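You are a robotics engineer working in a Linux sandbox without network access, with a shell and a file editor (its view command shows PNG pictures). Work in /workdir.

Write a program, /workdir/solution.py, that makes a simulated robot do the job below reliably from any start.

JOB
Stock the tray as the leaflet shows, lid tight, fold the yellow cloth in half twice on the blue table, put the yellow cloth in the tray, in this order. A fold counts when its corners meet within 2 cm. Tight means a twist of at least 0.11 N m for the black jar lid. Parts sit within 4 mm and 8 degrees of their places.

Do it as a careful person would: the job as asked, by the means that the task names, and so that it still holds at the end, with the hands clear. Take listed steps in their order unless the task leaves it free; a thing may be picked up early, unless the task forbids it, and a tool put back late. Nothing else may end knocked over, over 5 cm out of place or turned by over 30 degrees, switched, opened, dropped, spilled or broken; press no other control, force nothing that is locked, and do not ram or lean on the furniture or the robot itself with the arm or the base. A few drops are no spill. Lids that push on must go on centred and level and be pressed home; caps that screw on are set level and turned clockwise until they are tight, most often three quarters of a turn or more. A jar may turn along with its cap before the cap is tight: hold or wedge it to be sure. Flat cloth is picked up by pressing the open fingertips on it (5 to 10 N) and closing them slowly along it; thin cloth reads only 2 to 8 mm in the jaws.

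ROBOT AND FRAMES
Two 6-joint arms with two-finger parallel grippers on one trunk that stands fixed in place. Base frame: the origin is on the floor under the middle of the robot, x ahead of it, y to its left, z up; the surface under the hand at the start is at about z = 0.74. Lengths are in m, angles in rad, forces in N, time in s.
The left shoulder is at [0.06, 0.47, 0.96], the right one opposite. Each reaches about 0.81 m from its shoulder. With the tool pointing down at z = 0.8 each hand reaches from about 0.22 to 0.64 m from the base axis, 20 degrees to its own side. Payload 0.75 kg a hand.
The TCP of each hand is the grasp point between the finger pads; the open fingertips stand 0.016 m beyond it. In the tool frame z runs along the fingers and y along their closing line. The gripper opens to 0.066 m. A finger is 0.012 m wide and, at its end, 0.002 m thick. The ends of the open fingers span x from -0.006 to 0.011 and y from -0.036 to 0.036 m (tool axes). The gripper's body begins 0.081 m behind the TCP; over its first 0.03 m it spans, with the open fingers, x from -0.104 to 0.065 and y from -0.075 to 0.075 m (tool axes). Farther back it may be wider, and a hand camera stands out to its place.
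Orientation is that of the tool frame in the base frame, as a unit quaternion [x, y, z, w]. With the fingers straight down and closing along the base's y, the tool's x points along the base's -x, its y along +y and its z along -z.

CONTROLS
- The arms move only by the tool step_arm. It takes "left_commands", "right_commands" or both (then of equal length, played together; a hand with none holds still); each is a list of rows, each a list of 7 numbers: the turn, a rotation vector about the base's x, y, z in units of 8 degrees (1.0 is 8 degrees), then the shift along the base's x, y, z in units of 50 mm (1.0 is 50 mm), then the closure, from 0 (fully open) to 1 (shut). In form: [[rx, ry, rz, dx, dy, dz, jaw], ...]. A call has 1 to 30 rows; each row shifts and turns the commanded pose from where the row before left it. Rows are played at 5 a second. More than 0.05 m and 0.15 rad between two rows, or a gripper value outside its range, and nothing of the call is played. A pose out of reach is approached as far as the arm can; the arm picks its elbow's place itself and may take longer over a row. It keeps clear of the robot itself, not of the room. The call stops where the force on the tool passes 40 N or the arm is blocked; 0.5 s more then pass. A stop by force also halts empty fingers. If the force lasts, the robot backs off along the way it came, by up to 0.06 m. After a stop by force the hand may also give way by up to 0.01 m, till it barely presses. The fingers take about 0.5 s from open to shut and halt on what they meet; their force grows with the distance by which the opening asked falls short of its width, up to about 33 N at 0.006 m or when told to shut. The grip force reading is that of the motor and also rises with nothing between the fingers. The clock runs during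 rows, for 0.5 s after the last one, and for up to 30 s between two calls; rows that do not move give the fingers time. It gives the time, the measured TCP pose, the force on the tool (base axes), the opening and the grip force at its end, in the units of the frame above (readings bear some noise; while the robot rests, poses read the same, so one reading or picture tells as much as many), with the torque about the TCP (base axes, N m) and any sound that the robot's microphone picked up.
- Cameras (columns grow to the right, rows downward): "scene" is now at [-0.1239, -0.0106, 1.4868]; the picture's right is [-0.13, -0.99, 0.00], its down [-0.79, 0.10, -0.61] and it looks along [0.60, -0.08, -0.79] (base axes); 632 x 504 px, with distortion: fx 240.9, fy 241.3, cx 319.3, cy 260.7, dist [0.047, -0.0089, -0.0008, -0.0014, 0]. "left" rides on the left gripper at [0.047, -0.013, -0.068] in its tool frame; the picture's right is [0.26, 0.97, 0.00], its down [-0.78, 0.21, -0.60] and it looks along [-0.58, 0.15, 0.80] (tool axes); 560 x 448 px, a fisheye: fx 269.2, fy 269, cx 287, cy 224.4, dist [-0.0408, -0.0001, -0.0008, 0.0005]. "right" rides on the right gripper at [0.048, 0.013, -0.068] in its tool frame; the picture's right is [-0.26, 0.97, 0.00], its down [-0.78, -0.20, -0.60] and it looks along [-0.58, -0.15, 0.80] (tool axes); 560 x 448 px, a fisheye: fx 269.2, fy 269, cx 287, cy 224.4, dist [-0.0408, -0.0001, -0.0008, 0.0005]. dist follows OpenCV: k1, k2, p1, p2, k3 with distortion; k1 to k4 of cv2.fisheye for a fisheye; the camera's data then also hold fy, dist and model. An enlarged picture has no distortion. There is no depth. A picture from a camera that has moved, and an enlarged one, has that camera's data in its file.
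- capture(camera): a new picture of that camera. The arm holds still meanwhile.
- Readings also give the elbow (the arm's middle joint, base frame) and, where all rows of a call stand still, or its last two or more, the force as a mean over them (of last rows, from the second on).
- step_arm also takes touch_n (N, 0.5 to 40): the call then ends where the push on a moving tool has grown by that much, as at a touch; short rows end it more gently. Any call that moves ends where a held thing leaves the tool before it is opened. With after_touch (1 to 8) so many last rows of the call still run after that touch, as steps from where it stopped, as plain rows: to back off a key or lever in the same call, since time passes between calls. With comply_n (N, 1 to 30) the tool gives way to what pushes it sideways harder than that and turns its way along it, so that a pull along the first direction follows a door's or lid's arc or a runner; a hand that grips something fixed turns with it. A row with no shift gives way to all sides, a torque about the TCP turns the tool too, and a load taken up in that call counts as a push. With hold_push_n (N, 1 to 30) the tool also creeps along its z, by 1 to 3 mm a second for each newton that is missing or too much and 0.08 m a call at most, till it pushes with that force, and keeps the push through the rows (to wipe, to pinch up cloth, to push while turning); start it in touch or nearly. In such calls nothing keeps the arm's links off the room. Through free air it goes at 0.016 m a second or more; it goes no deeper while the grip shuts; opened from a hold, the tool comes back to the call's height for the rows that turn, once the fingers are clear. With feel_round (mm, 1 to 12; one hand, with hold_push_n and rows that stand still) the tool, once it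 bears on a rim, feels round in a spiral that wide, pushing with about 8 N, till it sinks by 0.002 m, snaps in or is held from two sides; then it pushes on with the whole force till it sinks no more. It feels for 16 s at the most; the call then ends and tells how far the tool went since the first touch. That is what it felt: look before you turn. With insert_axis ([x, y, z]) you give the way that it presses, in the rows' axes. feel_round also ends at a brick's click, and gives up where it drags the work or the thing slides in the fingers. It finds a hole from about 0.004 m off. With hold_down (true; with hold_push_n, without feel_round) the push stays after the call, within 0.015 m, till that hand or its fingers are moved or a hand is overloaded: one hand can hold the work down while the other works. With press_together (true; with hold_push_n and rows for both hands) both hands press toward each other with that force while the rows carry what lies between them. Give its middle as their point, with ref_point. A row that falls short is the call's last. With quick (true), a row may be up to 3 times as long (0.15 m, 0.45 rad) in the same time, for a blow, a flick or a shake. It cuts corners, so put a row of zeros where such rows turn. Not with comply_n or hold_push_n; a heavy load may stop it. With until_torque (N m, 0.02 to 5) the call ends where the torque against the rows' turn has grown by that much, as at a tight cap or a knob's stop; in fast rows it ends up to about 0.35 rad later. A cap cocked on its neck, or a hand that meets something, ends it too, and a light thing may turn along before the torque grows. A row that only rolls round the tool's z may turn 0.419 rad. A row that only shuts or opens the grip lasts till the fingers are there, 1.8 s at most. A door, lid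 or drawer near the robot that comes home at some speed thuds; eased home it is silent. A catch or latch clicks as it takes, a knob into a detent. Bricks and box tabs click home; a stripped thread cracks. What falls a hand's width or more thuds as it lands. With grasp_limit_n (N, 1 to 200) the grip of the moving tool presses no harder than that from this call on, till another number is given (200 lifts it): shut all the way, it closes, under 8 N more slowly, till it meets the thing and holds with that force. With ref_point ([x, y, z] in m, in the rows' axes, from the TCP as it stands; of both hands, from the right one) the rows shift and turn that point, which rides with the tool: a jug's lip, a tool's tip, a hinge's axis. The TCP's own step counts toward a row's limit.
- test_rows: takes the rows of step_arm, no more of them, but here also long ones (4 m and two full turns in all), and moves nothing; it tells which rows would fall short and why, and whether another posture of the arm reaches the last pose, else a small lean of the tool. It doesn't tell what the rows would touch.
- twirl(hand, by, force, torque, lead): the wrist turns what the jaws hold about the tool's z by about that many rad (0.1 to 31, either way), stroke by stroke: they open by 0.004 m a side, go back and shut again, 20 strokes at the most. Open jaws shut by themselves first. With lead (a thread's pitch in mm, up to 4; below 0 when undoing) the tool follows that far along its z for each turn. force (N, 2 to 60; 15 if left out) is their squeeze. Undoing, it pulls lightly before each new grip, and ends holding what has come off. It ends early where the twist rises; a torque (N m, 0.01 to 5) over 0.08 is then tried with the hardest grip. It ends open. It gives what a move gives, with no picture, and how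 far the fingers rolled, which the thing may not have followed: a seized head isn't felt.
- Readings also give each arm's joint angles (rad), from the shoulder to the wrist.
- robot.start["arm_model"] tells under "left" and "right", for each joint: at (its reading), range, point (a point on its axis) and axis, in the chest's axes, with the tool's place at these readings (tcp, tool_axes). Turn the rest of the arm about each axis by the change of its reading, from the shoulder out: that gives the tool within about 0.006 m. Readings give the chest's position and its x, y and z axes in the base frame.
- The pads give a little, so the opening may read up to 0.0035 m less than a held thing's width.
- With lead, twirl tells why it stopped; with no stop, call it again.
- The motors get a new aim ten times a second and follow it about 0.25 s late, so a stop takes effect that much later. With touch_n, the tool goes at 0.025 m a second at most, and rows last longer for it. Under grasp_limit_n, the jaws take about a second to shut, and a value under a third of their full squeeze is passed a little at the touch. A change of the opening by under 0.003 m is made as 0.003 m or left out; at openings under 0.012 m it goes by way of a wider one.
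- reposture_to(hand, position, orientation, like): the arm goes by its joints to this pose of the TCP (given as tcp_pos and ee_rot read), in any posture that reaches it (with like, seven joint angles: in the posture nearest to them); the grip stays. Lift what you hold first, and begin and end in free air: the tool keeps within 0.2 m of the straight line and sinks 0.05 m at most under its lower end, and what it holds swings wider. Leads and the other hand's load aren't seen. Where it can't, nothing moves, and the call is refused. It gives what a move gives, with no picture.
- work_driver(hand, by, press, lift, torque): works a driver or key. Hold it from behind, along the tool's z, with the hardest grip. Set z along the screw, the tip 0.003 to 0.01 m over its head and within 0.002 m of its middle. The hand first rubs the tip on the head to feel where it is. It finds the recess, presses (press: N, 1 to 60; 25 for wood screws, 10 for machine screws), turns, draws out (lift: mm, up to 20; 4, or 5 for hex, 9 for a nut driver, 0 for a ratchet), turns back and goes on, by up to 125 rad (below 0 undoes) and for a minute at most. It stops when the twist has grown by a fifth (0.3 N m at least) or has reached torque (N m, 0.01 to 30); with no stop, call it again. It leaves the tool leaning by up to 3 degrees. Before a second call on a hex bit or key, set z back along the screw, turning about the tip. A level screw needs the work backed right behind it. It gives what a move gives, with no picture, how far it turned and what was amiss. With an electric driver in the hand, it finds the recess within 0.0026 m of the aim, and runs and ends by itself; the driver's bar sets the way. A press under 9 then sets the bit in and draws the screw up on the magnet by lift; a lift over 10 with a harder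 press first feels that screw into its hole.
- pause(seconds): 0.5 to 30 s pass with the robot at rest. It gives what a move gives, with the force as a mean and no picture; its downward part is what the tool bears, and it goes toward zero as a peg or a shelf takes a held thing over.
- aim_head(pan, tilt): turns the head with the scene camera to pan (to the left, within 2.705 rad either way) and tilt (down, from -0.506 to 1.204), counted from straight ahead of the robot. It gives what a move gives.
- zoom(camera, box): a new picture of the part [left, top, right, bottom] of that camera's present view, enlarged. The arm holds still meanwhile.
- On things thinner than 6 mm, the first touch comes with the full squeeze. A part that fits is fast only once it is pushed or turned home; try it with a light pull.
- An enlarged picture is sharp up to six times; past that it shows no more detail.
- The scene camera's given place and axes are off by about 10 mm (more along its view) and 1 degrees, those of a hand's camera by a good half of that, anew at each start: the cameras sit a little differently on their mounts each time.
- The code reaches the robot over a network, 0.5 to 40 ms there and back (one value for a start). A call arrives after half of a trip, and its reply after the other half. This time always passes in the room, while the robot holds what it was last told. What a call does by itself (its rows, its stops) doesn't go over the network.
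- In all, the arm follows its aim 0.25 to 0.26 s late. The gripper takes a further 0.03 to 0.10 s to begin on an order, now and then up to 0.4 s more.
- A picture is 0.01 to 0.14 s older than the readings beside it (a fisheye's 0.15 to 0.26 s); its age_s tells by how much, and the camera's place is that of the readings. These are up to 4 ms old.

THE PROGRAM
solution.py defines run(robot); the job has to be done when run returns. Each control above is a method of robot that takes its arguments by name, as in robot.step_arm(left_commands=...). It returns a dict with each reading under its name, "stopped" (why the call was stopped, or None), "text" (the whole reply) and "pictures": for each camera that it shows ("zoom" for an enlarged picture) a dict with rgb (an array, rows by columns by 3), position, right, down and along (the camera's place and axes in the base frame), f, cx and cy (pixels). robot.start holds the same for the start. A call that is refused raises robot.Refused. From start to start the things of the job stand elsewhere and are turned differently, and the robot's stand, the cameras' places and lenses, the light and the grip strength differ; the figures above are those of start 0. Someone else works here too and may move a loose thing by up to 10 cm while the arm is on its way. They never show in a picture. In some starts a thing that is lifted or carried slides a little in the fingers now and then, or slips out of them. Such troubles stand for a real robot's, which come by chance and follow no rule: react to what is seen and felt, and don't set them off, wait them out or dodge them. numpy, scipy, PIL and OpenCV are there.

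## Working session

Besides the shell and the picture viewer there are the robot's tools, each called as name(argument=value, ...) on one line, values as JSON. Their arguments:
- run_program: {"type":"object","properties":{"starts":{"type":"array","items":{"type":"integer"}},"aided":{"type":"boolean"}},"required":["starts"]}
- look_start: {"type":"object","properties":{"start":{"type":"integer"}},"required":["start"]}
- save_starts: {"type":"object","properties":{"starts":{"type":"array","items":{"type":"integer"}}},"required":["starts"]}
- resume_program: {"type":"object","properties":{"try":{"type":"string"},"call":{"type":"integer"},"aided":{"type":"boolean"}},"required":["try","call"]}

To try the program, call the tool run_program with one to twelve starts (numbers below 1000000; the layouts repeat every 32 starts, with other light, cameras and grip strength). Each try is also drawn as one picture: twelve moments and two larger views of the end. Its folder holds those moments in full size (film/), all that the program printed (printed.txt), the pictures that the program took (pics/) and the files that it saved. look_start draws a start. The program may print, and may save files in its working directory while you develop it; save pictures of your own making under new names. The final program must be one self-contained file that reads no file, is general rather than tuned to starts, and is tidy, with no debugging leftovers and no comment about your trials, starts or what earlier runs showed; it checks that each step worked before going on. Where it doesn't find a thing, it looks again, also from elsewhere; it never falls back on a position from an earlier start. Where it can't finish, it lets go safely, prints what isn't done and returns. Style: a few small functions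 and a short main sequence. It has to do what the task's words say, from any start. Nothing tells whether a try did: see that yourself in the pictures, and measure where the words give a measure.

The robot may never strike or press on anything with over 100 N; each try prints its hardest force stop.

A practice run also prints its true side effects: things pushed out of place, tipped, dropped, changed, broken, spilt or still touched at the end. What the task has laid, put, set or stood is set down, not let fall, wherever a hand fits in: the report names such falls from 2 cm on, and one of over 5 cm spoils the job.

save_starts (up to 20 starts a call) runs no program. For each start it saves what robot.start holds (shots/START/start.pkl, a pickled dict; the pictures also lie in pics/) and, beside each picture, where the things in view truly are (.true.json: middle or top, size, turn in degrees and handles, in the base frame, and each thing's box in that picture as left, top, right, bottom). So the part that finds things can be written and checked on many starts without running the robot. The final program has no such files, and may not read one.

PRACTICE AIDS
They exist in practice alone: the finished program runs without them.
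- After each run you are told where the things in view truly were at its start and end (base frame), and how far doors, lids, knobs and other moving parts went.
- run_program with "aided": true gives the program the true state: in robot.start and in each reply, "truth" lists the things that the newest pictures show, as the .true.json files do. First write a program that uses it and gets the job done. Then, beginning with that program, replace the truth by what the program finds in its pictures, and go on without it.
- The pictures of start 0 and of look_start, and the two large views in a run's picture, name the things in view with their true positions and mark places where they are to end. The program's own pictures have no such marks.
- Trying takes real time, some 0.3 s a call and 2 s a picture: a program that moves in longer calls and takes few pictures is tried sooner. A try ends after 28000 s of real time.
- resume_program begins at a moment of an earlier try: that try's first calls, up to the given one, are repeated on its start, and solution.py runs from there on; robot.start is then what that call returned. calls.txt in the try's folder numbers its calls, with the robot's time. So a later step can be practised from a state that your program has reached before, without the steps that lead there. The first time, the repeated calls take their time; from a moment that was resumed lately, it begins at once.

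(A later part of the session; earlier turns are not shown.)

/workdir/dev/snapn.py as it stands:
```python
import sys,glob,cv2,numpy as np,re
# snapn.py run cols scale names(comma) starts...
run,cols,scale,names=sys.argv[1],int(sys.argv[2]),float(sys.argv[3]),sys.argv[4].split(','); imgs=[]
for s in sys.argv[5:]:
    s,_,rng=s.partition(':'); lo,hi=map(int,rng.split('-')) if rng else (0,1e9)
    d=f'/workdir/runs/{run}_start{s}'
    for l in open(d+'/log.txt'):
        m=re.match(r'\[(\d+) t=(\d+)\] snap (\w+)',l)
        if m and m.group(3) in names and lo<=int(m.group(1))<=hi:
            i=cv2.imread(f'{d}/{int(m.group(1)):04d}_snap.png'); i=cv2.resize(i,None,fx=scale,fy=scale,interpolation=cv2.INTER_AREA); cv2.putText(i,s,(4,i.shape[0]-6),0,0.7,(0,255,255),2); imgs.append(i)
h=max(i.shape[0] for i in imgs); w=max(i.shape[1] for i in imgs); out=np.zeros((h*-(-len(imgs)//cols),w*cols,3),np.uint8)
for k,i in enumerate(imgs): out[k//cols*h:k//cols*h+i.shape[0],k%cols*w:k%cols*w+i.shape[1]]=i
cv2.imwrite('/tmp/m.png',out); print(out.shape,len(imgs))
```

```bash
cd /workdir; ONLY="fold1 turned gathered fold2 stow1 end" python3 dev/lays.py 041; python3 dev/bite.py 041; grep -h trailing runs/041_*/log.txt; cat dev/lays.py
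```

```text
041_start128 
  603 turned    near [ 4. -5. 17.]  far [ -2. -12.   1.]  n-f [-313.   -4.    8.]
  634 gathered  near [14.  4. 13.]  far [ -3. -12.   1.]  n-f [-276.   -3.   16.] 0.0026 0.0061
  637 laid      near [ 8. -2. 16.]  far [20. 31. 10.] WEDGE 43 skew 16  [0.0026, 0.0061]
  647 fold2     near [ -6. -12.  25.]  far [21. 39.  4.]  n-f [-16.   8.  10.] 44 44
  664 stow1     near [ -3. -12.  25.]  far [21. 38.  5.]  n-f [-13.   7.  10.] 43 44 0.0038
  671 end       near [-16.   1.  27.]  far [ 40. -18.   4.]  n-f [ 3.  6. 12.] 44 44
041_start129 
  535 turned    near [ 1. -2.  3.]  far [ 8. 13.  5.]  n-f [-300.    0.    0.]
  566 gathered  near [-1. -1.  3.]  far [ 8. 13.  5.]  n-f [-280.   -1.   -1.] 0.0038 0.0042
  569 laid      near [-8. -3.  3.]  far [ -9.  16. -14.] WEDGE 3 skew 24  [0.0038, 0.0038]
  579 fold2     near [-7.  1.  7.]  far [ -8.  14. -10.]  n-f [10. 14.  4.] 23 24
  594 stow1     near [-5.  0.  6.]  far [-9. 14. -9.]  n-f [13. 15.  2.] 25 25 0.0035
  601 end       near [0. 3. 6.]  far [13. 14. -8.]  n-f [ 18. -18.   0.] 29 29
041_start130 
  668 turned    near [2. 4. 6.]  far [-1.  3. 13.]  n-f [-312.   -2.   -2.]
  700 gathered  near [5. 4. 2.]  far [-1.  3. 13.]  n-f [-271.   -0.    2.] 0.0022 0.0041
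  703 laid      near [4. 5. 6.]  far [ 7. 15. -1.] WEDGE 12 skew 42  [0.0022, 0.0036]
  713 fold2     near [0. 4. 4.]  far [ 7. 17.  0.]  n-f [-6. 10.  9.] 20 23
  728 stow1     near [0. 4. 4.]  far [ 8. 17.  0.]  n-f [-5. 10.  9.] 20 23 0.0034
  734 end       near [3. 1. 3.]  far [16. -7. -1.]  n-f [10. -1.  8.] 20 22
041_start132 
  468 turned    near [ 4. -3.  6.]  far [3. 3. 3.]  n-f [-308.  -11.   -4.]
  499 gathered  near [-2.  1.  2.]  far [3. 2. 2.]  n-f [-276.   -6.   -6.] 0.0046 0.0038
  502 laid      near [-4. -1.  3.]  far [-1. 14. -2.] WEDGE 11 skew 50  [0.0046, 0.0038]
  512 fold2     near [-3. -1.  3.]  far [ 1. 14.  0.]  n-f [9. 6. 6.] 17 18
  530 stow1     near [ 0. -1.  2.]  far [ 1. 15. -1.]  n-f [14.  7.  6.] 21 22 0.003
  536 end       near [-1.  2.  1.]  far [13.  3. -2.]  n-f [  6. -18.   6.] 21 22
041_start134 
  667 turned    near [ 6.  6. 12.]  far [  0. -12.  14.]  n-f [-309.   -1.    1.]
  698 gathered  near [ 1.  4. -4.]  far [  0. -13.  14.]  n-f [-276.   10.    0.] 0.0026 0.0032
  701 laid      near [ 7.  7. -2.]  far [  6.  10. -17.] WEDGE 22 skew 58  [0.0026, 0.0029]
  711 fold2     near [0. 5. 1.]  far [ 10.   7. -11.]  n-f [-6.  0.  8.] 13 18
  726 stow1     near [1. 4. 0.]  far [ 11.   7. -12.]  n-f [-5. -0.  8.] 13 19 0.0064
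  733 end       near [4. 1. 1.]  far [  5.  -3. -17.]  n-f [ 4. -1.  7.] 8 18
041_start135 
  538 turned    near [ 5. -8.  2.]  far [-4.  7.  4.]  n-f [-312.  -16.   -5.]
  569 gathered  near [-1.  0.  7.]  far [-4.  8.  5.]  n-f [-270.  -13.   -2.] 0.0022 0.0034
  572 laid      near [-2.  3. 10.]  far [ 4. 13. -1.] WEDGE 6 skew 38  [0.0022, 0.0034]
  582 fold2     near [-3.  1.  4.]  far [ 4. 13. -2.]  n-f [16.  7.  3.] 24 24
  598 stow1     near [0. 1. 3.]  far [ 4. 14. -2.]  n-f [18.  6.  4.] 24 25 0.0034
  604 end       near [ 4. -5.  0.]  far [12. -2. -1.]  n-f [  8. -24.  -0.] 32 32
041_start137 
  627 turned    near [13. -4.  4.]  far [5. 0. 4.]  n-f [-305.  -20.  -10.]
  658 gathered  near [ 2.  0. 10.]  far [5. 0. 4.]  n-f [-260.  -11.   -6.] 0.0034 0.0047
  661 laid      near [ 0. -3. 11.]  far [-2.  6. -1.] WEDGE 6 skew 10  [0.0034, 0.0043]
  671 fold2     near [-6. -6.  8.]  far [0. 6. 0.]  n-f [ 11. -10.   8.] 18 22
  686 stow1     near [-3. -7.  8.]  far [0. 5. 0.]  n-f [ 12. -11.   7.] 20 23 0.0077
  692 end       near [ -6. -10.   5.]  far [ 5. -1. -1.]  n-f [ -4. -14.   5.] 21 22
041_start141 
  489 turned    near [7. 0. 5.]  far [  6. -17.   5.]  n-f [-312.    0.    0.]
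  521 gathered  near [14.  7. 10.]  far [  6. -17.   4.]  n-f [-292.   -4.   13.] 0.0025 0.0076
  524 laid      near [15.  9. 15.]  far [ 7. 21. -1.] WEDGE 38 skew -20  [0.0027, 0.0071]
  534 fold2     near [ 2.  7. 18.]  far [ 9. 27. -6.]  n-f [10. 11.  5.] 32 34
  552 stow1     near [ 5.  6. 18.]  far [ 8. 26. -6.]  n-f [18. 11.  6.] 36 38 0.0069
  558 end       near [ 4. -3. 15.]  far [27. -3. -8.]  n-f [ 14. -17.   2.] 36 37
041_start128  L w2.2 free[236. -12. 102.] at[ 17. -14.   7.] out[11. -2.  1.]  R w1.9 free[238.  10. 110.] at[20.  9.  8.] out[ 6.  3. 18.]
041_start129  L w1.8 free[231.  11. 108.] at[ 5. -1.  9.] out[-12.   8.   5.]  R w1.4 free[245.  12. 107.] at[22.  4.  8.] out[2. 1. 2.]
041_start130  L w1.7 free[233. -12. 104.] at[ 13. -11.   9.] out[-3. -1. 13.]  R w2.3 free[232.   9. 104.] at[14. 10.  5.] out[-2.  2.  7.]
041_start132  L w1.9 free[226.  -7. 100.] at[16. -9.  1.] out[-3.  2.  3.]  R w1.5 free[236.  16. 104.] at[ 9. 15.  8.] out[2. 3. 6.]
041_start134  L w2.2 free[249. -11. 108.] at[21. -6. 10.] out[12.  1. 13.]  R w1.6 free[245.   2. 107.] at[ 2. 12.  8.] out[-5.  5. 13.]
041_start135  L w1.9 free[235.  -9. 100.] at[ 15. -17.   7.] out[-8. -4.  5.]  R w2.6 free[241.  23. 107.] at[20. 21.  9.] out[8. 3. 2.]
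041_start137  L w1.9 free[224.  -6.  94.] at[12. -6. -1.] out[1. 5. 5.]  R w2.2 free[236.   5. 107.] at[ 9. 10.  8.] out[ 8. 10.  5.]
041_start141  L w2.1 free[219.  10. 109.] at[21. -1.  8.] out[17.  6.  4.]  R w1.5 free[224.  16. 106.] at[23. 13. 10.] out[1. 5. 5.]
8 mean [  0.  231.8  -8.2 103.   15.8  -7.5   7.5  -1.1   1.3   5.    1.9] sd [0.  8.6 8.9 4.8 4.8 5.3 3.8 9.8 4.  4.2 0.2]
 spring 13.3 6.3 corr free -0.04 -0.03 corr z 0.05
8 mean [  1.  236.9  11.2 107.   17.   11.2   8.    1.9   3.2   5.5   1.8] sd [0.  6.6 6.3 1.8 7.1 4.5 1.3 4.2 2.7 5.2 0.4]
 spring 12.4 6.6 corr free -0.29 -0.27 corr z -0.16
[576 t=673] trailing 1 0.316 0.005 178 [ 0.002 -0.003] [0.3082 0.0607 0.742 ]
[639 t=776] trailing 2 0.166 0.022 -176 [-0.01  0.  ] [ 0.2738 -0.0158  0.744 ]
[509 t=602] trailing 1 0.31 0.007 179 [-0.005 -0.007] [0.3288 0.0583 0.742 ]
[571 t=705] trailing 2 0.157 0.002 -176 [0.015 0.021] [ 0.2988 -0.0272  0.744 ]
[642 t=748] trailing 1 0.316 0.006 -180 [0.005 0.003] [0.338 0.059 0.742]
[705 t=856] trailing 2 0.158 0.008 -173 [-0.006  0.006] [ 0.2809 -0.041   0.744 ]
[441 t=518] trailing 1 0.314 0.008 179 [ 0.002 -0.003] [0.3329 0.0657 0.742 ]
[504 t=620] trailing 2 0.156 0.004 -172 [0.017 0.03 ] [ 0.3077 -0.0533  0.744 ]
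[640 t=832] trailing 1 0.315 0.009 -180 [-0.013 -0.013] [0.2981 0.0621 0.742 ]
[703 t=940] trailing 2 0.157 0.007 -170 [0.002 0.02 ] [ 0.2966 -0.0607  0.744 ]
[511 t=598] trailing 1 0.316 0.009 180 [0.002 0.002] [0.3351 0.0591 0.742 ]
[574 t=701] trailing 2 0.157 0.004 -172 [0.012 0.028] [ 0.3031 -0.0518  0.744 ]
[600 t=763] trailing 1 0.316 0.015 179 [0.007 0.002] [0.3121 0.0729 0.742 ]
[663 t=870] trailing 2 0.157 0.003 -177 [0.006 0.008] [ 0.2889 -0.0233  0.744 ]
[463 t=556] trailing 1 0.316 0.013 180 [0.016 0.013] [0.3484 0.0583 0.742 ]
[526 t=659] trailing 2 0.155 0.008 177 [0.009 0.007] [0.2887 0.0079 0.744 ]
import sys,glob,re,numpy as np
from numpy import array
np.set_printoptions(precision=0,suppress=True,linewidth=200)
import json,os
TOPS='/workdir/dev/tops.json'; tops=json.load(open(TOPS)) if os.path.exists(TOPS) else {}
only=os.environ.get('ONLY','turned gathered fold2 patted stow1 stow2 end').split()
for run in sys.argv[1:]:
  for d in sorted(glob.glob(f'/workdir/runs/{run}_*'),key=lambda s:(s.split('/')[-1][:3],int(re.search(r'start(\d+)',s).group(1)))):
    lay=None; strip=False; var=""
    for l in open(d+'/log.txt'):
        if '] variant' in l: lay=None; strip=False; var=l.split('variant')[1].strip()
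        if '] trouble' in l: print(d.split('/')[-1],l.strip()[:80]); strip=False
        if strip and ('] sweep' in l): sw=l.split('] ',1)[1].strip()[6:]
        if strip and ('] off' in l) and 'sweep' in only: print('       ',sw,l.split('] ',1)[1].strip())
        m=re.match(r'\[(\d+) t=(\d+)\] snap (\w+) \((\[\[.*?\]\]), ([\d.]+)\)',l)
        if m:
            name,c=m.group(3),np.array(eval(m.group(4)))*1000
            if name=='lay' and not strip: lay=c
            if name=='turned':
                strip=True; key=str(np.round(c[:,:2].mean(0)/3)); 
                if lay is not None: top=[int(k) for k in np.argsort(-lay[:,2])[:2]]; tops[m.group(1)+d.split('start')[1]]=top
                else: top=next((tops[k] for k in (str(int(m.group(1))-j)+re.search(r'start(\d+)',d).group(1) for j in (1,2,3)) if k in tops),None) or [int(k) for k in np.argsort(-c[:,2])[:2]]
                bot=[k for k in range(4) if k not in top]
                nt,ft=sorted(top,key=lambda k:c[k,0]); nb,fb=sorted(bot,key=lambda k:c[k,0]); print(d.split('/')[-1],var); f0=c[ft]-c[fb]
            if name in only and strip:
                two=max(np.linalg.norm(c[i,:2]-c[j,:2]) for i in range(4) for j in range(4)); three=max(np.linalg.norm(c[i]-c[j]) for i in range(4) for j in range(4))
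                print(f'  {m.group(1)} {name:9s} near',c[nt]-c[nb],' far',c[ft]-c[fb],' n-f',(c[nt]+c[nb]-c[ft]-c[fb])/2,*((round(two),round(three)) if two<99 else ()),*re.findall(r'\]\), (0\.\d+)\)',l))
        m=re.match(r'\[(\d+) t=(\d+)\] (laid) (\(.*?\)) \((\[\[.*?\]\]), ([\d.]+)\)(.*)',l)
        if m:
            c=np.array(eval(m.group(5)))*1000
            print(f'  {m.group(1)} laid      near',c[nt]-c[nb],' far',c[ft]-c[fb],'WEDGE',round((c[ft]-c[fb]-f0)[1]),'skew',round((c[nb]-(c[ft]+c[fb])/2)[1]),m.group(7)[-17:])
json.dump(tops,open(TOPS,'w'))
```

```bash
cd /workdir; python3 dev/snapn.py 041 6 0.5 fold1,fold2,end 128 129 130 132 134 135 137 141; ls runs/041_start128 | head -30
```

```text
(1008, 1896, 3) 24
0046_step.state
0086_step.state
0123_step.state
0256_step.state
0295_step.state
0367_step.state
0440_cloth.state
0440_step.state
0441_snap.png
0460_snap.png
0483_snap.png
0505_snap.png
0543_snap.png
0576_snap.png
0579_snap.png
0584_snap.png
0603_snap.png
0603_turned.state
0634_snap.png
0637_laid.png
0639_snap.png
0642_snap.png
0647_fold2.state
0647_snap.png
0664_snap.png
0671_snap.png
0671_step.state
calls.txt
film
film.png
```

View /tmp/m.png

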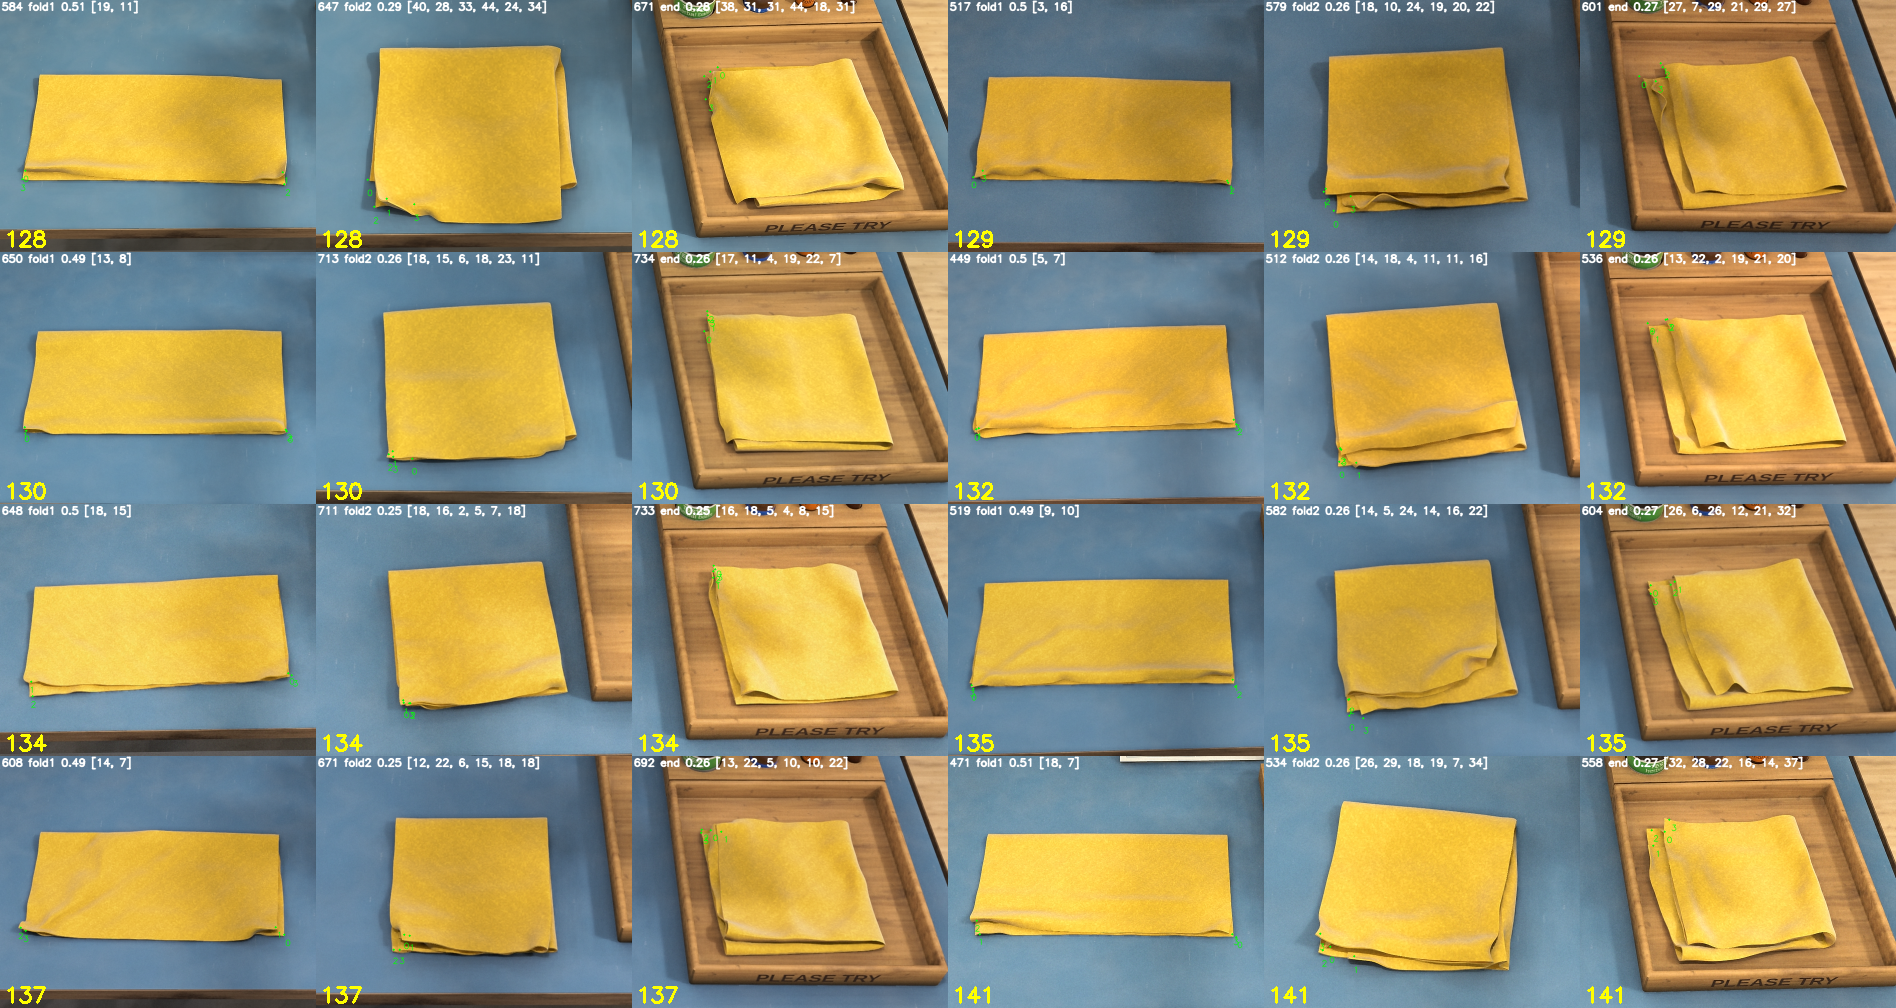

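```bash
cd /workdir; ls -lt exp dev | head -90; ls runs | sed 's/_start.*//' | uniq -c | tr '\n' ' '
```

```text
dev:
total 524
-rw-r--r-- 1 agent agent   610 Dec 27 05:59 tops.json
-rw-r--r-- 1 agent agent  3829 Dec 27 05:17 dummy.py
-rw-r--r-- 1 agent agent 97191 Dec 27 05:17 sol.py
-rw-r--r-- 1 agent agent  6525 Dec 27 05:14 harness.py
-rw-r--r-- 1 agent agent  1203 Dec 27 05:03 lids.py
-rw-r--r-- 1 agent agent  1670 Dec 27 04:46 bite.py
-rw-r--r-- 1 agent agent  2460 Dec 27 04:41 lays.py
-rw-r--r-- 1 agent agent   969 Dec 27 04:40 seat2.py
-rw-r--r-- 1 agent agent  1322 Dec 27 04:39 held2.py
-rw-r--r-- 1 agent agent  1282 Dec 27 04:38 stocks.py
-rw-r--r-- 1 agent agent   859 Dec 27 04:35 twist.py
-rw-r--r-- 1 agent agent  1179 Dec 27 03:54 find2.py
-rw-r--r-- 1 agent agent   661 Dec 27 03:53 t.py
-rw-r--r-- 1 agent agent   879 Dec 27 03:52 find3.py
-rw-r--r-- 1 agent agent   573 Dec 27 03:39 traymove.py
-rw-r--r-- 1 agent agent   316 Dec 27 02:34 call.py
-rw-r--r-- 1 agent agent 20452 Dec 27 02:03 old85g.txt
-rw-r--r-- 1 agent agent  1548 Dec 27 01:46 shear.py
-rw-r--r-- 1 agent agent   930 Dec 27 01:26 chk90.py
-rw-r--r-- 1 agent agent  1690 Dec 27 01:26 chk89.py
-rw-r--r-- 1 agent agent 18636 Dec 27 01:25 old85f.txt
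-rw-r--r-- 1 agent agent  6390 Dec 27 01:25 old80f.txt
-rw-r--r-- 1 agent agent  1476 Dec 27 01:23 pinches.py
-rw-r--r-- 1 agent agent  2231 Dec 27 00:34 chk88.py
-rw-r--r-- 1 agent agent 17696 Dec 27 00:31 old85e.txt
-rw-r--r-- 1 agent agent  6681 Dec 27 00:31 old80e.txt
-rw-r--r-- 1 agent agent  1110 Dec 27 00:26 second.py
-rw-r--r-- 1 agent agent   777 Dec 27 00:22 chk87.py
-rw-r--r-- 1 agent agent   337 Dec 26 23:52 mont.py
-rw-r--r-- 1 agent agent   904 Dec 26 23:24 chk86.py
-rw-r--r-- 1 agent agent  1970 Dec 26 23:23 chk85.py
-rw-r--r-- 1 agent agent  6251 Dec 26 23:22 old80d.txt
-rw-r--r-- 1 agent agent 16846 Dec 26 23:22 old85d.txt
-rw-r--r-- 1 agent agent  1493 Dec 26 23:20 tipcrops.py
-rw-r--r-- 1 agent agent  1109 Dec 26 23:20 history.py
-rw-r--r-- 1 agent agent   855 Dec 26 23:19 flats.py
-rw-r--r-- 1 agent agent   752 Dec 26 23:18 spotstats.py
-rw-r--r-- 1 agent agent  1174 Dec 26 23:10 landing.py
-rw-r--r-- 1 agent agent  1197 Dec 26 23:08 deck.py
-rw-r--r-- 1 agent agent 15320 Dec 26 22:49 old85c.txt
-rw-r--r-- 1 agent agent  1313 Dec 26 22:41 apart.py
-rw-r--r-- 1 agent agent  1280 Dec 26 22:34 prepinch.py
-rw-r--r-- 1 agent agent  1438 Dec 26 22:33 pinchstats.py
-rw-r--r-- 1 agent agent   968 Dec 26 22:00 brief.py
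-rw-r--r-- 1 agent agent 13394 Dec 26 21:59 old85b.txt
-rw-r--r-- 1 agent agent  1060 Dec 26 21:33 rel.py
-rw-r--r-- 1 agent agent   227 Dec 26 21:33 wall.py
-rw-r--r-- 1 agent agent   958 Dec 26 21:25 snapn.py
-rw-r--r-- 1 agent agent 12731 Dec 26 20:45 old85.txt
-rw-r--r-- 1 agent agent  4801 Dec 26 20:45 old80.txt
-rw-r--r-- 1 agent agent   631 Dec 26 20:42 tails.py
-rw-r--r-- 1 agent agent   959 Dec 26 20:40 grips.py
-rw-r--r-- 1 agent agent  1208 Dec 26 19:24 tipdata.py
-rw-r--r-- 1 agent agent   787 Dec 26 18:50 snaps.py
-rw-r--r-- 1 agent agent  1732 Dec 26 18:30 clothview.py
-rw-r--r-- 1 agent agent  1954 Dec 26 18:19 fric4.py
-rw-r--r-- 1 agent agent  2044 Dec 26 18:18 fric3.py
-rw-r--r-- 1 agent agent  1142 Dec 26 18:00 fric2.py
-rw-r--r-- 1 agent agent   738 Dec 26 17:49 plan.py
-rw-r--r-- 1 agent agent  1204 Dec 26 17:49 find.py
-rw-r--r-- 1 agent agent  1991 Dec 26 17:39 prof.py
-rw-r--r-- 1 agent agent  2968 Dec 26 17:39 prof2.py
-rw-r--r-- 1 agent agent   989 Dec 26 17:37 cal12.pkl
-rw-r--r-- 1 agent agent   989 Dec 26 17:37 cal8.pkl
-rw-r--r-- 1 agent agent   989 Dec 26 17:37 cal1.pkl
-rw-r--r-- 1 agent agent  2693 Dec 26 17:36 replay.py
-rw-r--r-- 1 agent agent  2347 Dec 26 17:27 design.py
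drwxr-xr-x 2 agent agent  4096 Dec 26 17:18 __pycache__
-rw-r--r-- 1 agent agent   680 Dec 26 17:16 fric.py
-rw-r--r-- 1 agent agent  6246 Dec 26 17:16 lab.py
-rw-r--r-- 1 agent agent   907 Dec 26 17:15 calib4.py
-rw-r--r-- 1 agent agent  2974 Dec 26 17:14 calib3.py
-rw-r--r-- 1 agent agent   324 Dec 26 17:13 g.pkl
-rw-r--r-- 1 agent agent  1402 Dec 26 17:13 calib2.py
-rw-r--r-- 1 agent agent  3773 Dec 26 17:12 edgefit.py
-rw-r--r-- 1 agent agent  1388 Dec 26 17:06 calib1.py
-rw-r--r-- 1 agent agent  1211 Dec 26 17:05 traygeo.py

exp:
total 76
-rw-r--r-- 1 agent agent  299 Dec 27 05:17 full.py
-rw-r--r-- 1 agent agent 2706 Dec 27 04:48 lid.py
-rw-r--r-- 1 agent agent 2735 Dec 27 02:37 fold3.py
-rw-r--r-- 1 agent agent 5527 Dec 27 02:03 cloth5.py
-rw-r--r-- 1 agent agent  884 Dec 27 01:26 cloth4.py
-rw-r--r-- 1 agent agent  855 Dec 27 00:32 cloth3.py
-rw-r--r-- 1 agent agent 2161 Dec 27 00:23 lay.py
-rw-r--r-- 1 agent agent 1500 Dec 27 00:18 gentle.py
      1 002       1 004       1 005       1 006       3 007       2 008       3 009      12 010       3 011       2 012       7 013       8 014       8 015       8 016       1 017       1 018       1 019      12 020       1 021      12 022       1 023      12 024      12 025       1 026       1 027       1 028       1 029       1 030      12 031      12 032      12 033       1 034       1 035       1 036       1 037       1 038      12 039      12 040      12 041 
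```

```bash
cd /workdir; cat dev/harness.py; cat build.py
```

```text
import pickle, time, os, sys, traceback
np.set_printoptions(precision=4, suppress=True, linewidth=200)
REC = None
def trace(*a):
    if REC: REC.log(*a)
    elif os.environ.get('TRACE'): print(*a)
def keep(name, thing):
    if REC: pickle.dump(thing, open(f'{REC.n:04d}_{name}.pkl', 'wb'))
def draw(name, image):
    if REC: cv2.imwrite(f'{REC.n:04d}_{name}.png', np.uint8(np.clip(image, 0, 255))[..., ::-1])
def truth(name):
    return REC.truth.get(name)
class Rec:
    def __init__(s, robot):
        global REC
        REC = s; s.truth = {}
        s._r = robot; s.Refused = robot.Refused; s.start = robot.start; s.n = 0; s.t0 = time.time()
        s.f = open('log.pkl', 'wb'); s.txt = open('log.txt', 'w'); s._dump('start', {}, robot.start); s.last = robot.start
    def _dump(s, name, kw, r):
        q = {k: v for k, v in r.items() if k != 'pictures'}
        q['pictures'] = {k: {a: b for a, b in v.items() if a != 'rgb'} for k, v in r.get('pictures', {}).items()}
        for k, v in r.get('pictures', {}).items(): cv2.imwrite(f'p{s.n:04d}_{k}.png', np.asarray(v['rgb'])[..., ::-1], [cv2.IMWRITE_PNG_COMPRESSION, 1])
        for t in r.get('truth', None) or []: s.truth[t['name']] = t
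        pickle.dump((s.n, name, kw, q), s.f); s.f.flush()
    def log(s, *a):
        print(f'[{s.n} t={s.last.get("time", 0):.0f}]', *a, file=s.txt, flush=True)
    def __getattr__(s, name):
        fn = getattr(s._r, name)
        def call(**kw):
            r = fn(**kw); s.n += 1; s._dump(name, kw, r)
            if 'time' in r: s.last = r
            return r
        return call

def checkpoint(b, name):
    import copy
    robot = b.robot; b.robot = None
    for a in b.arms: a.robot = None; a.reply = {k: v for k, v in a.reply.items() if k != 'pictures'}
    head = b.head; b.head = dict(head, rgb=np.zeros(np.shape(head['rgb']), np.uint8))
    import zlib
    plain = lambda o: dict(o.__dict__)
    state = dict(plain(b), arms=None, left=plain(b.left), right=plain(b.right), tray=b.tray.pose, parts=[p.pose for p in b.parts], loose=[p.name for p in b.loose], truth=REC.truth)
    open(f'{REC.n:04d}_{name}.state', 'wb').write(zlib.compress(pickle.dumps(state)))
    b.robot = robot; b.head = head
    for a in b.arms: a.robot = robot
def restore(robot, blob):
    import zlib, base64
    state = pickle.loads(zlib.decompress(base64.b64decode(blob) if isinstance(blob, str) else blob))
    b = Bench.__new__(Bench); b.__dict__.update(state); b.robot = robot
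    if REC: REC.truth = {**state['truth'], **REC.truth}
    for side in ('left', 'right'):
        a = Arm.__new__(Arm); a.push = 0.0; a.__dict__.update(state[side]); a.robot = robot; setattr(b, side, a)
    b.arms = (b.left, b.right); b.tray = Tray(state['tray']); b.parts = make_parts()
    for p, pose in zip(b.parts, state['parts']): p.pose = pose
    b.loose = [p for p in b.parts if p.name in state['loose']]
    return b
def report(*names):
    for n in names or ('white tester jar','black jar lid','tester spray','orange roll-on','massage stick','wooden tray'):
        t=truth(n)
        if t: trace('truth',{k:v for k,v in t.items() if k not in('box','size','foot_top_z')})
def cloth_truth(arm=None):
    t=truth('yellow cloth')
    if not t: return None
    return np.array(t['own_corners']).round(3).tolist(), t['lies_open']
def gaps():
    c=np.array(truth('yellow cloth')['own_corners']); return [round(1000*length(c[i]-c[j])) for i,j in ((0,1),(1,2),(2,3),(3,0),(0,2),(1,3))]
def snap(b,name,outline=None):
    if not REC: return
    if outline and name=='spread': v=outline.view
    elif name=='end': v=b.look(apply(b.tray.pose,(-0.03,0,0)),0.13)
    elif name in('fold1','fold2','turned','patted'): v=b.look(outline.centre,0.16 if name in('fold1','turned') else 0.11)
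    else: v=b.look(b.spot(0.18,0.1 if name!='hang' else -0.1,0.08 if name in('hang','lay') else 0),0.3 if name=='lay' else 0.22)
    t=truth('yellow cloth')
    if name=='spread' and b.robot.last['time']>VARIANT.get('limit',380): raise b.robot.Refused('practice time is up')
    trace('snap',name,cloth_truth(),gaps(),[(a.side,fingertips(a).round(3),a.width) for a in b.arms if holding(a)])
    img=np.uint8(v.rgb).copy(); px=lambda p:tuple(int(round(u)) for u in v.project(p))
    if outline and name=='spread':
        for p in outline.points[::4]: cv2.circle(img,px(p),0,(255,0,255),-1)
        for tip in outline.tips():
            cv2.circle(img,px(tip.at),4,(255,0,0) if tip.doubt<1.5 else (0,0,0),1); cv2.putText(img,f'{tip.doubt:.1f}',px(tip.at-unit(tip.sides.sum(0))*0.015),0,0.5,(255,255,255),1,cv2.LINE_AA)
    for k,c in enumerate(t['own_corners'] if t else []):
        cv2.circle(img,px(c),2,(0,255,0),-1); cv2.putText(img,f'{k}',px(np.add(c,(-0.015,0.0,0))),0,0.55,(0,255,0),1,cv2.LINE_AA)
    cv2.putText(img,f'{REC.n} {name} {t["lies_open"]} {[g for g in gaps() if g<100] if name not in ("spread","lay") else ""}',(3,20),0,0.7,(255,255,255),2,cv2.LINE_AA)
    draw('snap',img)
def clear_table(b):
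    NAMES=dict(zip('jar lid spray roll-on stick'.split(),('white tester jar','black jar lid','tester spray','orange roll-on','massage stick')))
    for again in range(3):
        try: b.survey(b.loose[0])
        except Trouble: pass
        missed=[]
        for part in sorted([p for p in b.loose if p.pose is not None],key=lambda p:-p.height*(p.pose[2,2]>0.5)):
            things=b.obstacles(part)
            c,arm,hand=min(((effort(a,h,opening(part),things)+abs(l)/15,a,h) for a in b.arms for l,h in holds(part,part.pose)[::2]),key=lambda c:c[0])
            if c==np.inf: missed.append(part); continue
            other=b.left if arm is b.right else b.right; b.park(other)
            arm.closure=1-opening(part,0.025)/OPEN
            b.travel(arm,arm.within_reach(raised(hand,0.07))); arm.move(raised(hand,0.02),hand)
            if arm.grip(0,3)<0.006: missed.append(part); arm.move(arm.within_reach(raised(hand,0.12))); continue
            arm.move(arm.within_reach(raised(hand,0.12)),tool((b.desk[0,3]-0.045,0.15*arm.sign,0.87),bearing(-hand[:3,0])),speed=0.24)
            if arm.width<0.006: missed.append(part)
            arm.grip(OPEN,2)
            part.pose=None
        for p in missed: p.pose=None
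        b.loose=missed
        if not missed: break
    b.loose=[]; b.heap=np.zeros((0,3))
def resumed(robot):
    t,call,closure,blob=min(STATES,key=lambda s:abs(s[0]-robot.start['time']))
    robot=Rec(robot); robot.n=call; b=restore(robot,blob)
    for a in b.arms: a.reply=robot.start; a.closure=closure.get(a.side,a.closure)
    return b
"""joins src/*.py; `python3 build.py` gives the final program, `python3 build.py exp/x.py` a practice program"""
import sys,glob,re
text=''.join(open(f).read() for f in sorted(glob.glob('/workdir/src/*.py')))
if len(sys.argv)>1:
    text+='\n\n'+open('/workdir/dev/harness.py').read()+'\n\n'+open(sys.argv[1]).read()
    if len(sys.argv)>2:
        import base64,pickle
        states=[]
        for a in sys.argv[2:]:
            folder,calls=a.split(':'); calls=[int(c) for c in calls.split(',')]
            for call in calls:
                st=[f for f in sorted(glob.glob(f'/workdir/runs/{folder}/*.state')) if int(f.split('/')[-1][:4])<=call][-1]
                f=open(f'/workdir/runs/{folder}/log.pkl','rb'); closure={}
                while True:
                    try: n,name,kw,q=pickle.load(f)
                    except EOFError: break
                    if n>call: break
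                    for side in('left','right'):
                        if side+'_commands' in kw: closure[side]=kw[side+'_commands'][-1][6]
                    if 'time' in q: t=q['time']
                states.append((t,call,closure,base64.b64encode(open(st,'rb').read()).decode()))
        text+='\nSTATES=%r\n'%states
    open('/workdir/solution.py','w').write(text)
    open('/workdir/dev/sol.py','w').write(text)
else:
    text=''.join(l for l in text.splitlines(True) if not l.rstrip().endswith('#DEV')).rstrip()+'\n'
    open('/workdir/solution.py','w').write(text)
compile(text,'solution.py','exec')
```

```bash
cd /workdir; ls exp; cat exp/fold3.py; cat exp/cloth5.py; cat dev/shear.py | head -30
```

```text
cal.py
cloth1.py
cloth2.py
cloth3.py
cloth4.py
cloth5.py
crease.py
fold1.py
fold2.py
fold3.py
full.py
gentle.py
iron.py
lay.py
lid.py
stock.py
survey.py
twopress.py
VARIANT={'limit':4000,'span':0.049,'inset':0.026,'stow':0.04,'e':0.0}
def second_fold(bench, outline):
    left,right=bench.arms
    end, insets = outline.end(-bench.desk[:3, 0], 0.25), (VARIANT['inset'], 0.013)
    ahead=bearing(end.pose[:3, 0]) + 180
    trace("strip", round(outline.share, 3), round(end.width, 3), round(end.flaw, 3), round(bearing(end.pose[:3, 0])), end.pose[:3, 3].round(4))
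    SPANS[2]=VARIANT['span']
    if not pinch(bench,left,best_pinching(bench, left, [outline.on_end(end, 1, insets[0])], [ahead+90],(0,-6))): raise Trouble('missed')
    left.move(tool(fingertips(left),ahead+90,-26)@frame(-TIPS),speed=0.15)
    SPANS[2]=0.049
    if not pinch(bench,right,best_pinching(bench, right, [outline.on_end(end, -1, insets[1])], [ahead-90],(-8,-14,-20,-26))): raise Trouble('missed')
    span = min(length((fingertips(left) - fingertips(right))@end.pose[:3,1:2]) + 0.004, SIDE/2-sum(insets))
    grips={arm: tool((0, arm.sign * span / 2, 0), 90*arm.sign,-18) for arm in bench.arms}
    snap(bench, "gathered")
    lay_over_edge(bench,grips,aside(bench, -0.01, 0.115),0.285)
    v=bench.look(bench.spot(0.05,aside(bench, -0.01, 0.115)),0.09); trace('laid',(0,),cloth_truth(),[a.width for a in bench.arms]); draw('laid',v.rgb)
    global SPRING
    SPRING=0.014
    grips[left]=frame((VARIANT['span']-0.049,0,0))@grips[left]
    outline = fold_back(bench, grips, 2, lambda end: end.width / 2 - insets[0] - 0.005 - grips[left][1, 3])
    snap(bench, "fold2", outline)
    return outline
def stow(bench, outline):
    arm, end = bench.right, outline.end(bench.desk[:3, 0])
    spot = outline.on_end(end, 1, end.width / 2); SPANS[4]=VARIANT['stow']
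    if not pinch(bench, arm, best_pinching(bench, arm, [spot], [bearing(spot.out) + 90], (12, 20, 28))): raise Trouble('missed')
    snap(bench,'stow1')
    well, height = bench.tray.pose @ frame((*Tray.WELL, 0)), 0.05
    (x, y, _), yaw = apply(inv(well), spot.at - SIDE / 4 * spot.out), np.radians(wrapped(bearing(spot.out) - bearing(well[:3, 0])))
    way = [frame((x - x * np.sin(a), y + x - x * np.cos(a), height), (yaw * (1 - a / 1.57) - a) * UP) for a in np.linspace(0, 1.57, 6)]
    way += [frame((0, y, z), -1.57 * UP) for y, z in ((0.03, height), (-0.005, 0.02))]
    g={arm: tool((SIDE / 4 - SPANS[4]+0.008, 0, 0), 90, 12)}
    for part in (way[:6],way[6:7],way[7:]):
        carry(g, [well @ pose for pose in part], 0.08); snap(bench,'stow2')
    release(arm, width=0.05)
def run(robot):
    b=resumed(robot); trace('variant',VARIANT)
    try:
        o=see_cloth(b,2); snap(b,'turned',o); o=second_fold(b,o); checkpoint(b,'fold2')
        stow(b,o); b.park(); snap(b,'end')
    except Trouble as e:
        print(e); trace('trouble',e); snap(b,'trouble')
VARIANT={'limit':400}
def pinch1(bench, arm, pick):
    if pick.cost==np.inf: raise Trouble('no pick')
    arm.closure = 1 - pick.span / OPEN
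    bench.travel(arm, arm.within_reach(pick.pose @ frame((0, 0, -0.09))))
    radius = length(pick.spot.rim - pick.spot.at).max() + 0.06
    shift, miss = Outline(bench, arm.look(), pick.spot.at, radius, pick.spot.layers).shift_of(pick.spot)
    trace("spot", arm.side, pick.spot.at, np.round(shift * 1000), round(miss * 1000, 1))
    pick = pick.moved(shift)
    arm.move(raised(pick.pose, 0.03))
    arm.lower(raised(pick.pose, 0.004 + 0.001 * pick.spot.layers))
    sweep({arm:pick}); arm.look()
    trace("pinch", arm.side, pick.spot.at, round(bearing(pick.spot.out)), np.round(pick.pose[:3, 2], 2), "width", arm.width, 0, "tips", fingertips(arm), "truth", cloth_truth(arm))
    if not holding(arm): raise Trouble('missed')
def lay2(bench,grips,y,drop,kind):
    e,tilt,path,slack=kind
    g={bench.left:frame((0.7*e/2,-slack,e/2))@grips[bench.left],bench.right:frame((-0.7*e/2,slack,-e/2))@grips[bench.right]}
    g[bench.left]=nudged(g[bench.left],np.r_[0,0,0,0,np.radians(tilt),0])
    stage=frame(bench.spot(0,y),turn_of(bench.desk))
    if path=='edge': p=(0.07, drop + 0.05), (-0.03, drop + 0.03), (-0.03, drop - 0.05), (0.1, drop - 0.09), (drop - 0.025, 0.11)
    if path=='shallow': p=(0.07, drop + 0.05), (-0.02, drop + 0.03), (-0.02, drop - 0.015), (0.07, drop - 0.04), (drop - 0.025, 0.11)
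    if path=='deep': p=(0.07, drop + 0.05), (-0.03, drop + 0.03), (-0.03, drop - 0.14), (0.1, 0.11), (drop - 0.025, 0.11)
    start, way = between(bench), [stage @ frame((x, 0, z)) for x, z in p]
    start[2, 3] = max(start[2, 3] + 0.1, TABLE + 0.14)
    carry(g, [nudged(start, part * gap(start, way[0])) for part in np.linspace(0, 1, 5)] + way[1:2])
    v=bench.look(apply(stage,(-0.02,0,0.13)),0.2); trace('hang',kind,cloth_truth(),[fingertips(a).round(4) for a in bench.arms]); draw('hang',v.rgb)
    carry(g, way[2:4], 0.12)
    g[bench.left]=nudged(g[bench.left],np.r_[0,0,0,0,-np.radians(tilt),0])
    carry(g, way[4:], 0.12)
    v=bench.look(apply(stage,(0.15,0,0.03)),0.2); trace('laid',kind,cloth_truth(),[fingertips(a).round(4) for a in bench.arms],[a.width for a in bench.arms]); draw('laid',v.rgb)
def second_fold(bench, outline, rng):
    end, insets, stances = outline.end(-bench.desk[:3, 0], 0.25), (0.019, 0.012), ((90, -15), (-90, -15))
    trace("strip", round(outline.share, 3), round(end.width, 3), round(end.flaw, 3), round(bearing(end.pose[:3, 0])), end.pose[:3, 3].round(4))
    for arm, inset, (heading, lean) in zip(bench.arms, insets, stances):
        SPANS[2]=VARIANT['span'] if arm is bench.left else 0.049
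        pinch1(bench,arm,best_pinching(bench, arm, [outline.on_end(end, arm.sign, inset)], [bearing(end.pose[:3, 0]) + 180 + heading],(lean, lean - 6, lean - 12)))
    span = min(length((fingertips(bench.left) - fingertips(bench.right))@end.pose[:3,1:2]) + 0.004, SIDE/2-sum(insets))
    grips={arm: tool((0, arm.sign * span / 2, 0), *stance) for arm, stance in zip(bench.arms, stances)}
    snap(bench, "gathered")
    kinds=[(0,0,'edge',0),(0.02,0,'edge',0),(0.04,0,'edge',0),(0.02,35,'edge',0),(0.02,0,'deep',0),(0.02,0,'shallow',0),(0.02,0,'edge',0.008)]
    y=aside(bench, -0.01, 0.115)
    for k in rng.permutation(len(kinds)): lay2(bench,grips,y,0.285,kinds[k])
    lay2(bench,grips,y,0.285,(0.03,0,'edge',0))
    global SPRING
    SPRING=0.02
    bite=(0.049-VARIANT['span'])
    grips[bench.left]=frame((-bite,0,0))@grips[bench.left]
    outline = fold_back(bench, grips, 2, lambda end: end.width / 2 - insets[0] - 0.003 - grips[bench.left][1, 3])
    SPRING=0.011
    snap(bench, "fold2", outline)
    return outline
def stow(bench, outline):
    arm, end = bench.right, outline.end(bench.desk[:3, 0])
    spot = outline.on_end(end, 1, end.width / 2); SPANS[4]=VARIANT['stow']
    pinch1(bench, arm, best_pinching(bench, arm, [spot], [bearing(spot.out) + 90], (12, 20, 28)))
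    snap(bench,'stow1')
    well, height = bench.tray.pose @ frame((*Tray.WELL, 0)), 0.05
    (x, y, _), yaw = apply(inv(well), spot.at - SIDE / 4 * spot.out), np.radians(wrapped(bearing(spot.out) - bearing(well[:3, 0])))
    way = [frame((x - x * np.sin(a), y + x - x * np.cos(a), height), (yaw * (1 - a / 1.57) - a) * UP) for a in np.linspace(0, 1.57, 6)]
    way += [frame((0, y, z), -1.57 * UP) for y, z in ((0.03, height), (-0.005, 0.02))]
    g={arm: tool((SIDE / 4 - SPANS[4]+0.008, 0, 0), 90, 12)}
    for part in (way[:1],way[1:6],way[6:]):
        carry(g, [well @ pose for pose in part], 0.08); snap(bench,'stow2')
    release(arm, width=0.05)
def run(robot):
    robot=Rec(robot); b=Bench(robot); seed=int(robot.start['left_tcp_pos'][0]*1e4)+int(robot.start['right_tcp_pos'][1]*1e4)
    rng=np.random.default_rng(abs(seed))
    b.park(); b.find_tray(); b.calibrate(); b.map_table(); clear_table(b); b.park()
    checkpoint(b,'clear')
    for attempt in range(8):
        VARIANT['span']=(0.034,0.049)[seed%2]; VARIANT['stow']=(0.036,0.05)[seed//2%2]; trace('variant',VARIANT)
        try:
            o=first_fold(b); checkpoint(b,'fold1')
            o=turn_strip(b,o); checkpoint(b,'turned'); o=second_fold(b,o,rng); checkpoint(b,'fold2'); o=pat(b,o); checkpoint(b,'patted')
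            stow(b,o); b.park(); snap(b,'end'); return
        except Trouble as e:
            print(e); trace('trouble',e); snap(b,'trouble')
            if robot.last['time']>VARIANT['limit']-100: return
            try: put_down(b)
            except Trouble: pass
import sys,glob,re,numpy as np
np.set_printoptions(precision=0,suppress=True,linewidth=200)
# shear.py RUN : corner offsets (mm) through the second fold; strip along x
for run in sys.argv[1:]:
  for d in sorted(glob.glob(f'/workdir/runs/{run}_start*'),key=lambda s:int(s.split('start')[1])):
    S=[];var=''
    for l in open(d+'/log.txt'):
        if '] variant' in l: var=l.split('variant')[1].strip(); S=[]
        m=re.match(r'\[(\d+) t=(\d+)\] snap (\w+) \((\[\[.*?\]\]), ([\d.]+)\)',l)
        if not m: continue
        name,c=m.group(3),np.array(eval(m.group(4)))*1000
        w=re.findall(r'\), (0\.\d+)\)',l)
        S.append((name,c,w,int(m.group(1))))
        if name in('trouble','end') and any(s[0]=='turned' for s in S):
            names=[s[0] for s in S]; lay=S[names.index('lay')][1]; f1=S[names.index('turned')]
            top=np.argsort(-lay[:,2])[:2]; bot=[k for k in range(4) if k not in top]
            nt,ft=sorted(top,key=lambda k:f1[1][k,0]); nb,fb=sorted(bot,key=lambda k:f1[1][k,0])
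            print(d.split('/')[-1],f1[3],var)
            for s in [s for s in S[names.index('fold1'):] if s[0] not in('creased','held')]:
                c=s[1]; two=max(np.linalg.norm(c[i,:2]-c[j,:2]) for i in range(4) for j in range(4))
                three=max(np.linalg.norm(c[i]-c[j]) for i in range(4) for j in range(4))
                print(f'   {s[0]:9s} near top-bot',c[nt]-c[nb],' far top-bot',c[ft]-c[fb],' near-far',(c[nt]+c[nb]-c[ft]-c[fb])/2,'2D',round(two) if two<99 else '','3D',round(three) if two<99 else '',s[2])
```

```bash
cd /workdir; ONLY="turned gathered fold2 end" python3 dev/lays.py 039 040 | cut -c1-130 | grep -v gathered
```

```text
039_start66 [544 t=652] trouble the cloth could not be carried
039_start66 
  650 turned    near [-11.   7.   9.]  far [-3. -5. 11.]  n-f [-298.  -26.    7.]
  684 laid      near [ 5. 15. 18.]  far [ 2. -1. -6.] WEDGE 4 skew 32  [0.0029, 0.0038]
  693 fold2     near [-8. 15.  8.]  far [ 2. -1. -4.]  n-f [-25. -16.  12.] 32 36
  715 end       near [22. -3. -1.]  far [-1. -1. -3.]  n-f [-10.  18.  10.] 28 31
039_start67 
  610 turned    near [10.  2. 11.]  far [ 4. -7.  7.]  n-f [-308.  -16.    3.]
  643 laid      near [ 8.  4. -1.]  far [ -2.   7. -14.] WEDGE 14 skew 38  [0.0028, 0.0025]
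  652 fold2     near [7. 5. 2.]  far [  2.   7. -12.]  n-f [ 2. -6.  9.] 12 19
  674 end       near [ 3. -8.  1.]  far [  4.   6. -13.]  n-f [-6. -9.  5.] 17 21
039_start69 
  551 turned    near [9. 2. 6.]  far [ 11. -10.  -7.]  n-f [-310.   -1.    4.]
  585 laid      near [4. 4. 6.]  far [ 0. 17.  6.] WEDGE 27 skew 32  [0.0024, 0.0024]
039_start69 [587 t=702] trouble the cloth did not lie flat
039_start76 [465 t=523] trouble the cloth could not be carried
039_start76 
  570 turned    near [ 8. 10.  2.]  far [ 6. -2. -5.]  n-f [-311.   -9.   -6.]
  606 laid      near [13. 18. 19.]  far [-2. 11. -3.] WEDGE 13 skew -4  [0.0028, 0.0077]
  615 fold2     near [ 4. 12. 19.]  far [-1.  9. -1.]  n-f [-4.  0. 18.] 13 29
  638 end       near [ 17. -15.   2.]  far [ 9.  1. -3.]  n-f [ 7. -8. 16.] 25 30
039_start82 
  485 turned    near [8. 0. 3.]  far [ 3. -9. 16.]  n-f [-308.    2.   -4.]
  520 laid      near [4. 5. 3.]  far [ -4.  10. -16.] WEDGE 19 skew 36  [0.0023, 0.0036]
  529 fold2     near [0. 2. 3.]  far [  0.   9. -12.]  n-f [ -7. -12.  12.] 19 27
  551 end       near [ 1. -1.  3.]  far [  5.   3. -10.]  n-f [-9.  5. 12.] 13 21
039_start83 
  687 turned    near [ 4.  3. 10.]  far [-3.  1. 12.]  n-f [-308.  -10.   -7.]
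  721 laid      near [ 66. 107. 108.]  far [ 40. 113.   0.] WEDGE 112 skew -54  [0.0081, 0.0075]
039_start83 [723 t=951] trouble the cloth did not lie flat
039_start85 
  444 turned    near [ 1.  3. 14.]  far [ 1. -5.  4.]  n-f [-303.   -6.    2.]
  478 laid      near [18.  8.  6.]  far [ 4.  8. -3.] WEDGE 13 skew 20  [0.0026, 0.0022]
  487 fold2     near [ 2. -3. 17.]  far [5. 9. 4.]  n-f [-8. -6. 14.] 16 25
  508 end       near [ 1. -3. 14.]  far [ 6. -4.  1.]  n-f [-6.  0. 14.] 11 22
039_start87 [719 t=964] trouble the cloth could not be spread out
039_start91 
  477 turned    near [4. 2. 8.]  far [ 1.  6. 10.]  n-f [-308.  -15.    2.]
  513 laid      near [-2.  8.  3.]  far [  0.  12. -10.] WEDGE 6 skew -19  [0.0035, 0.0081]
  522 fold2     near [-14.   6.   1.]  far [ -1.  12. -10.]  n-f [ 0. -4. 12.] 15 22
  544 end       near [6. 3. 3.]  far [11.  5. -9.]  n-f [  0. -13.  11.] 19 23
```

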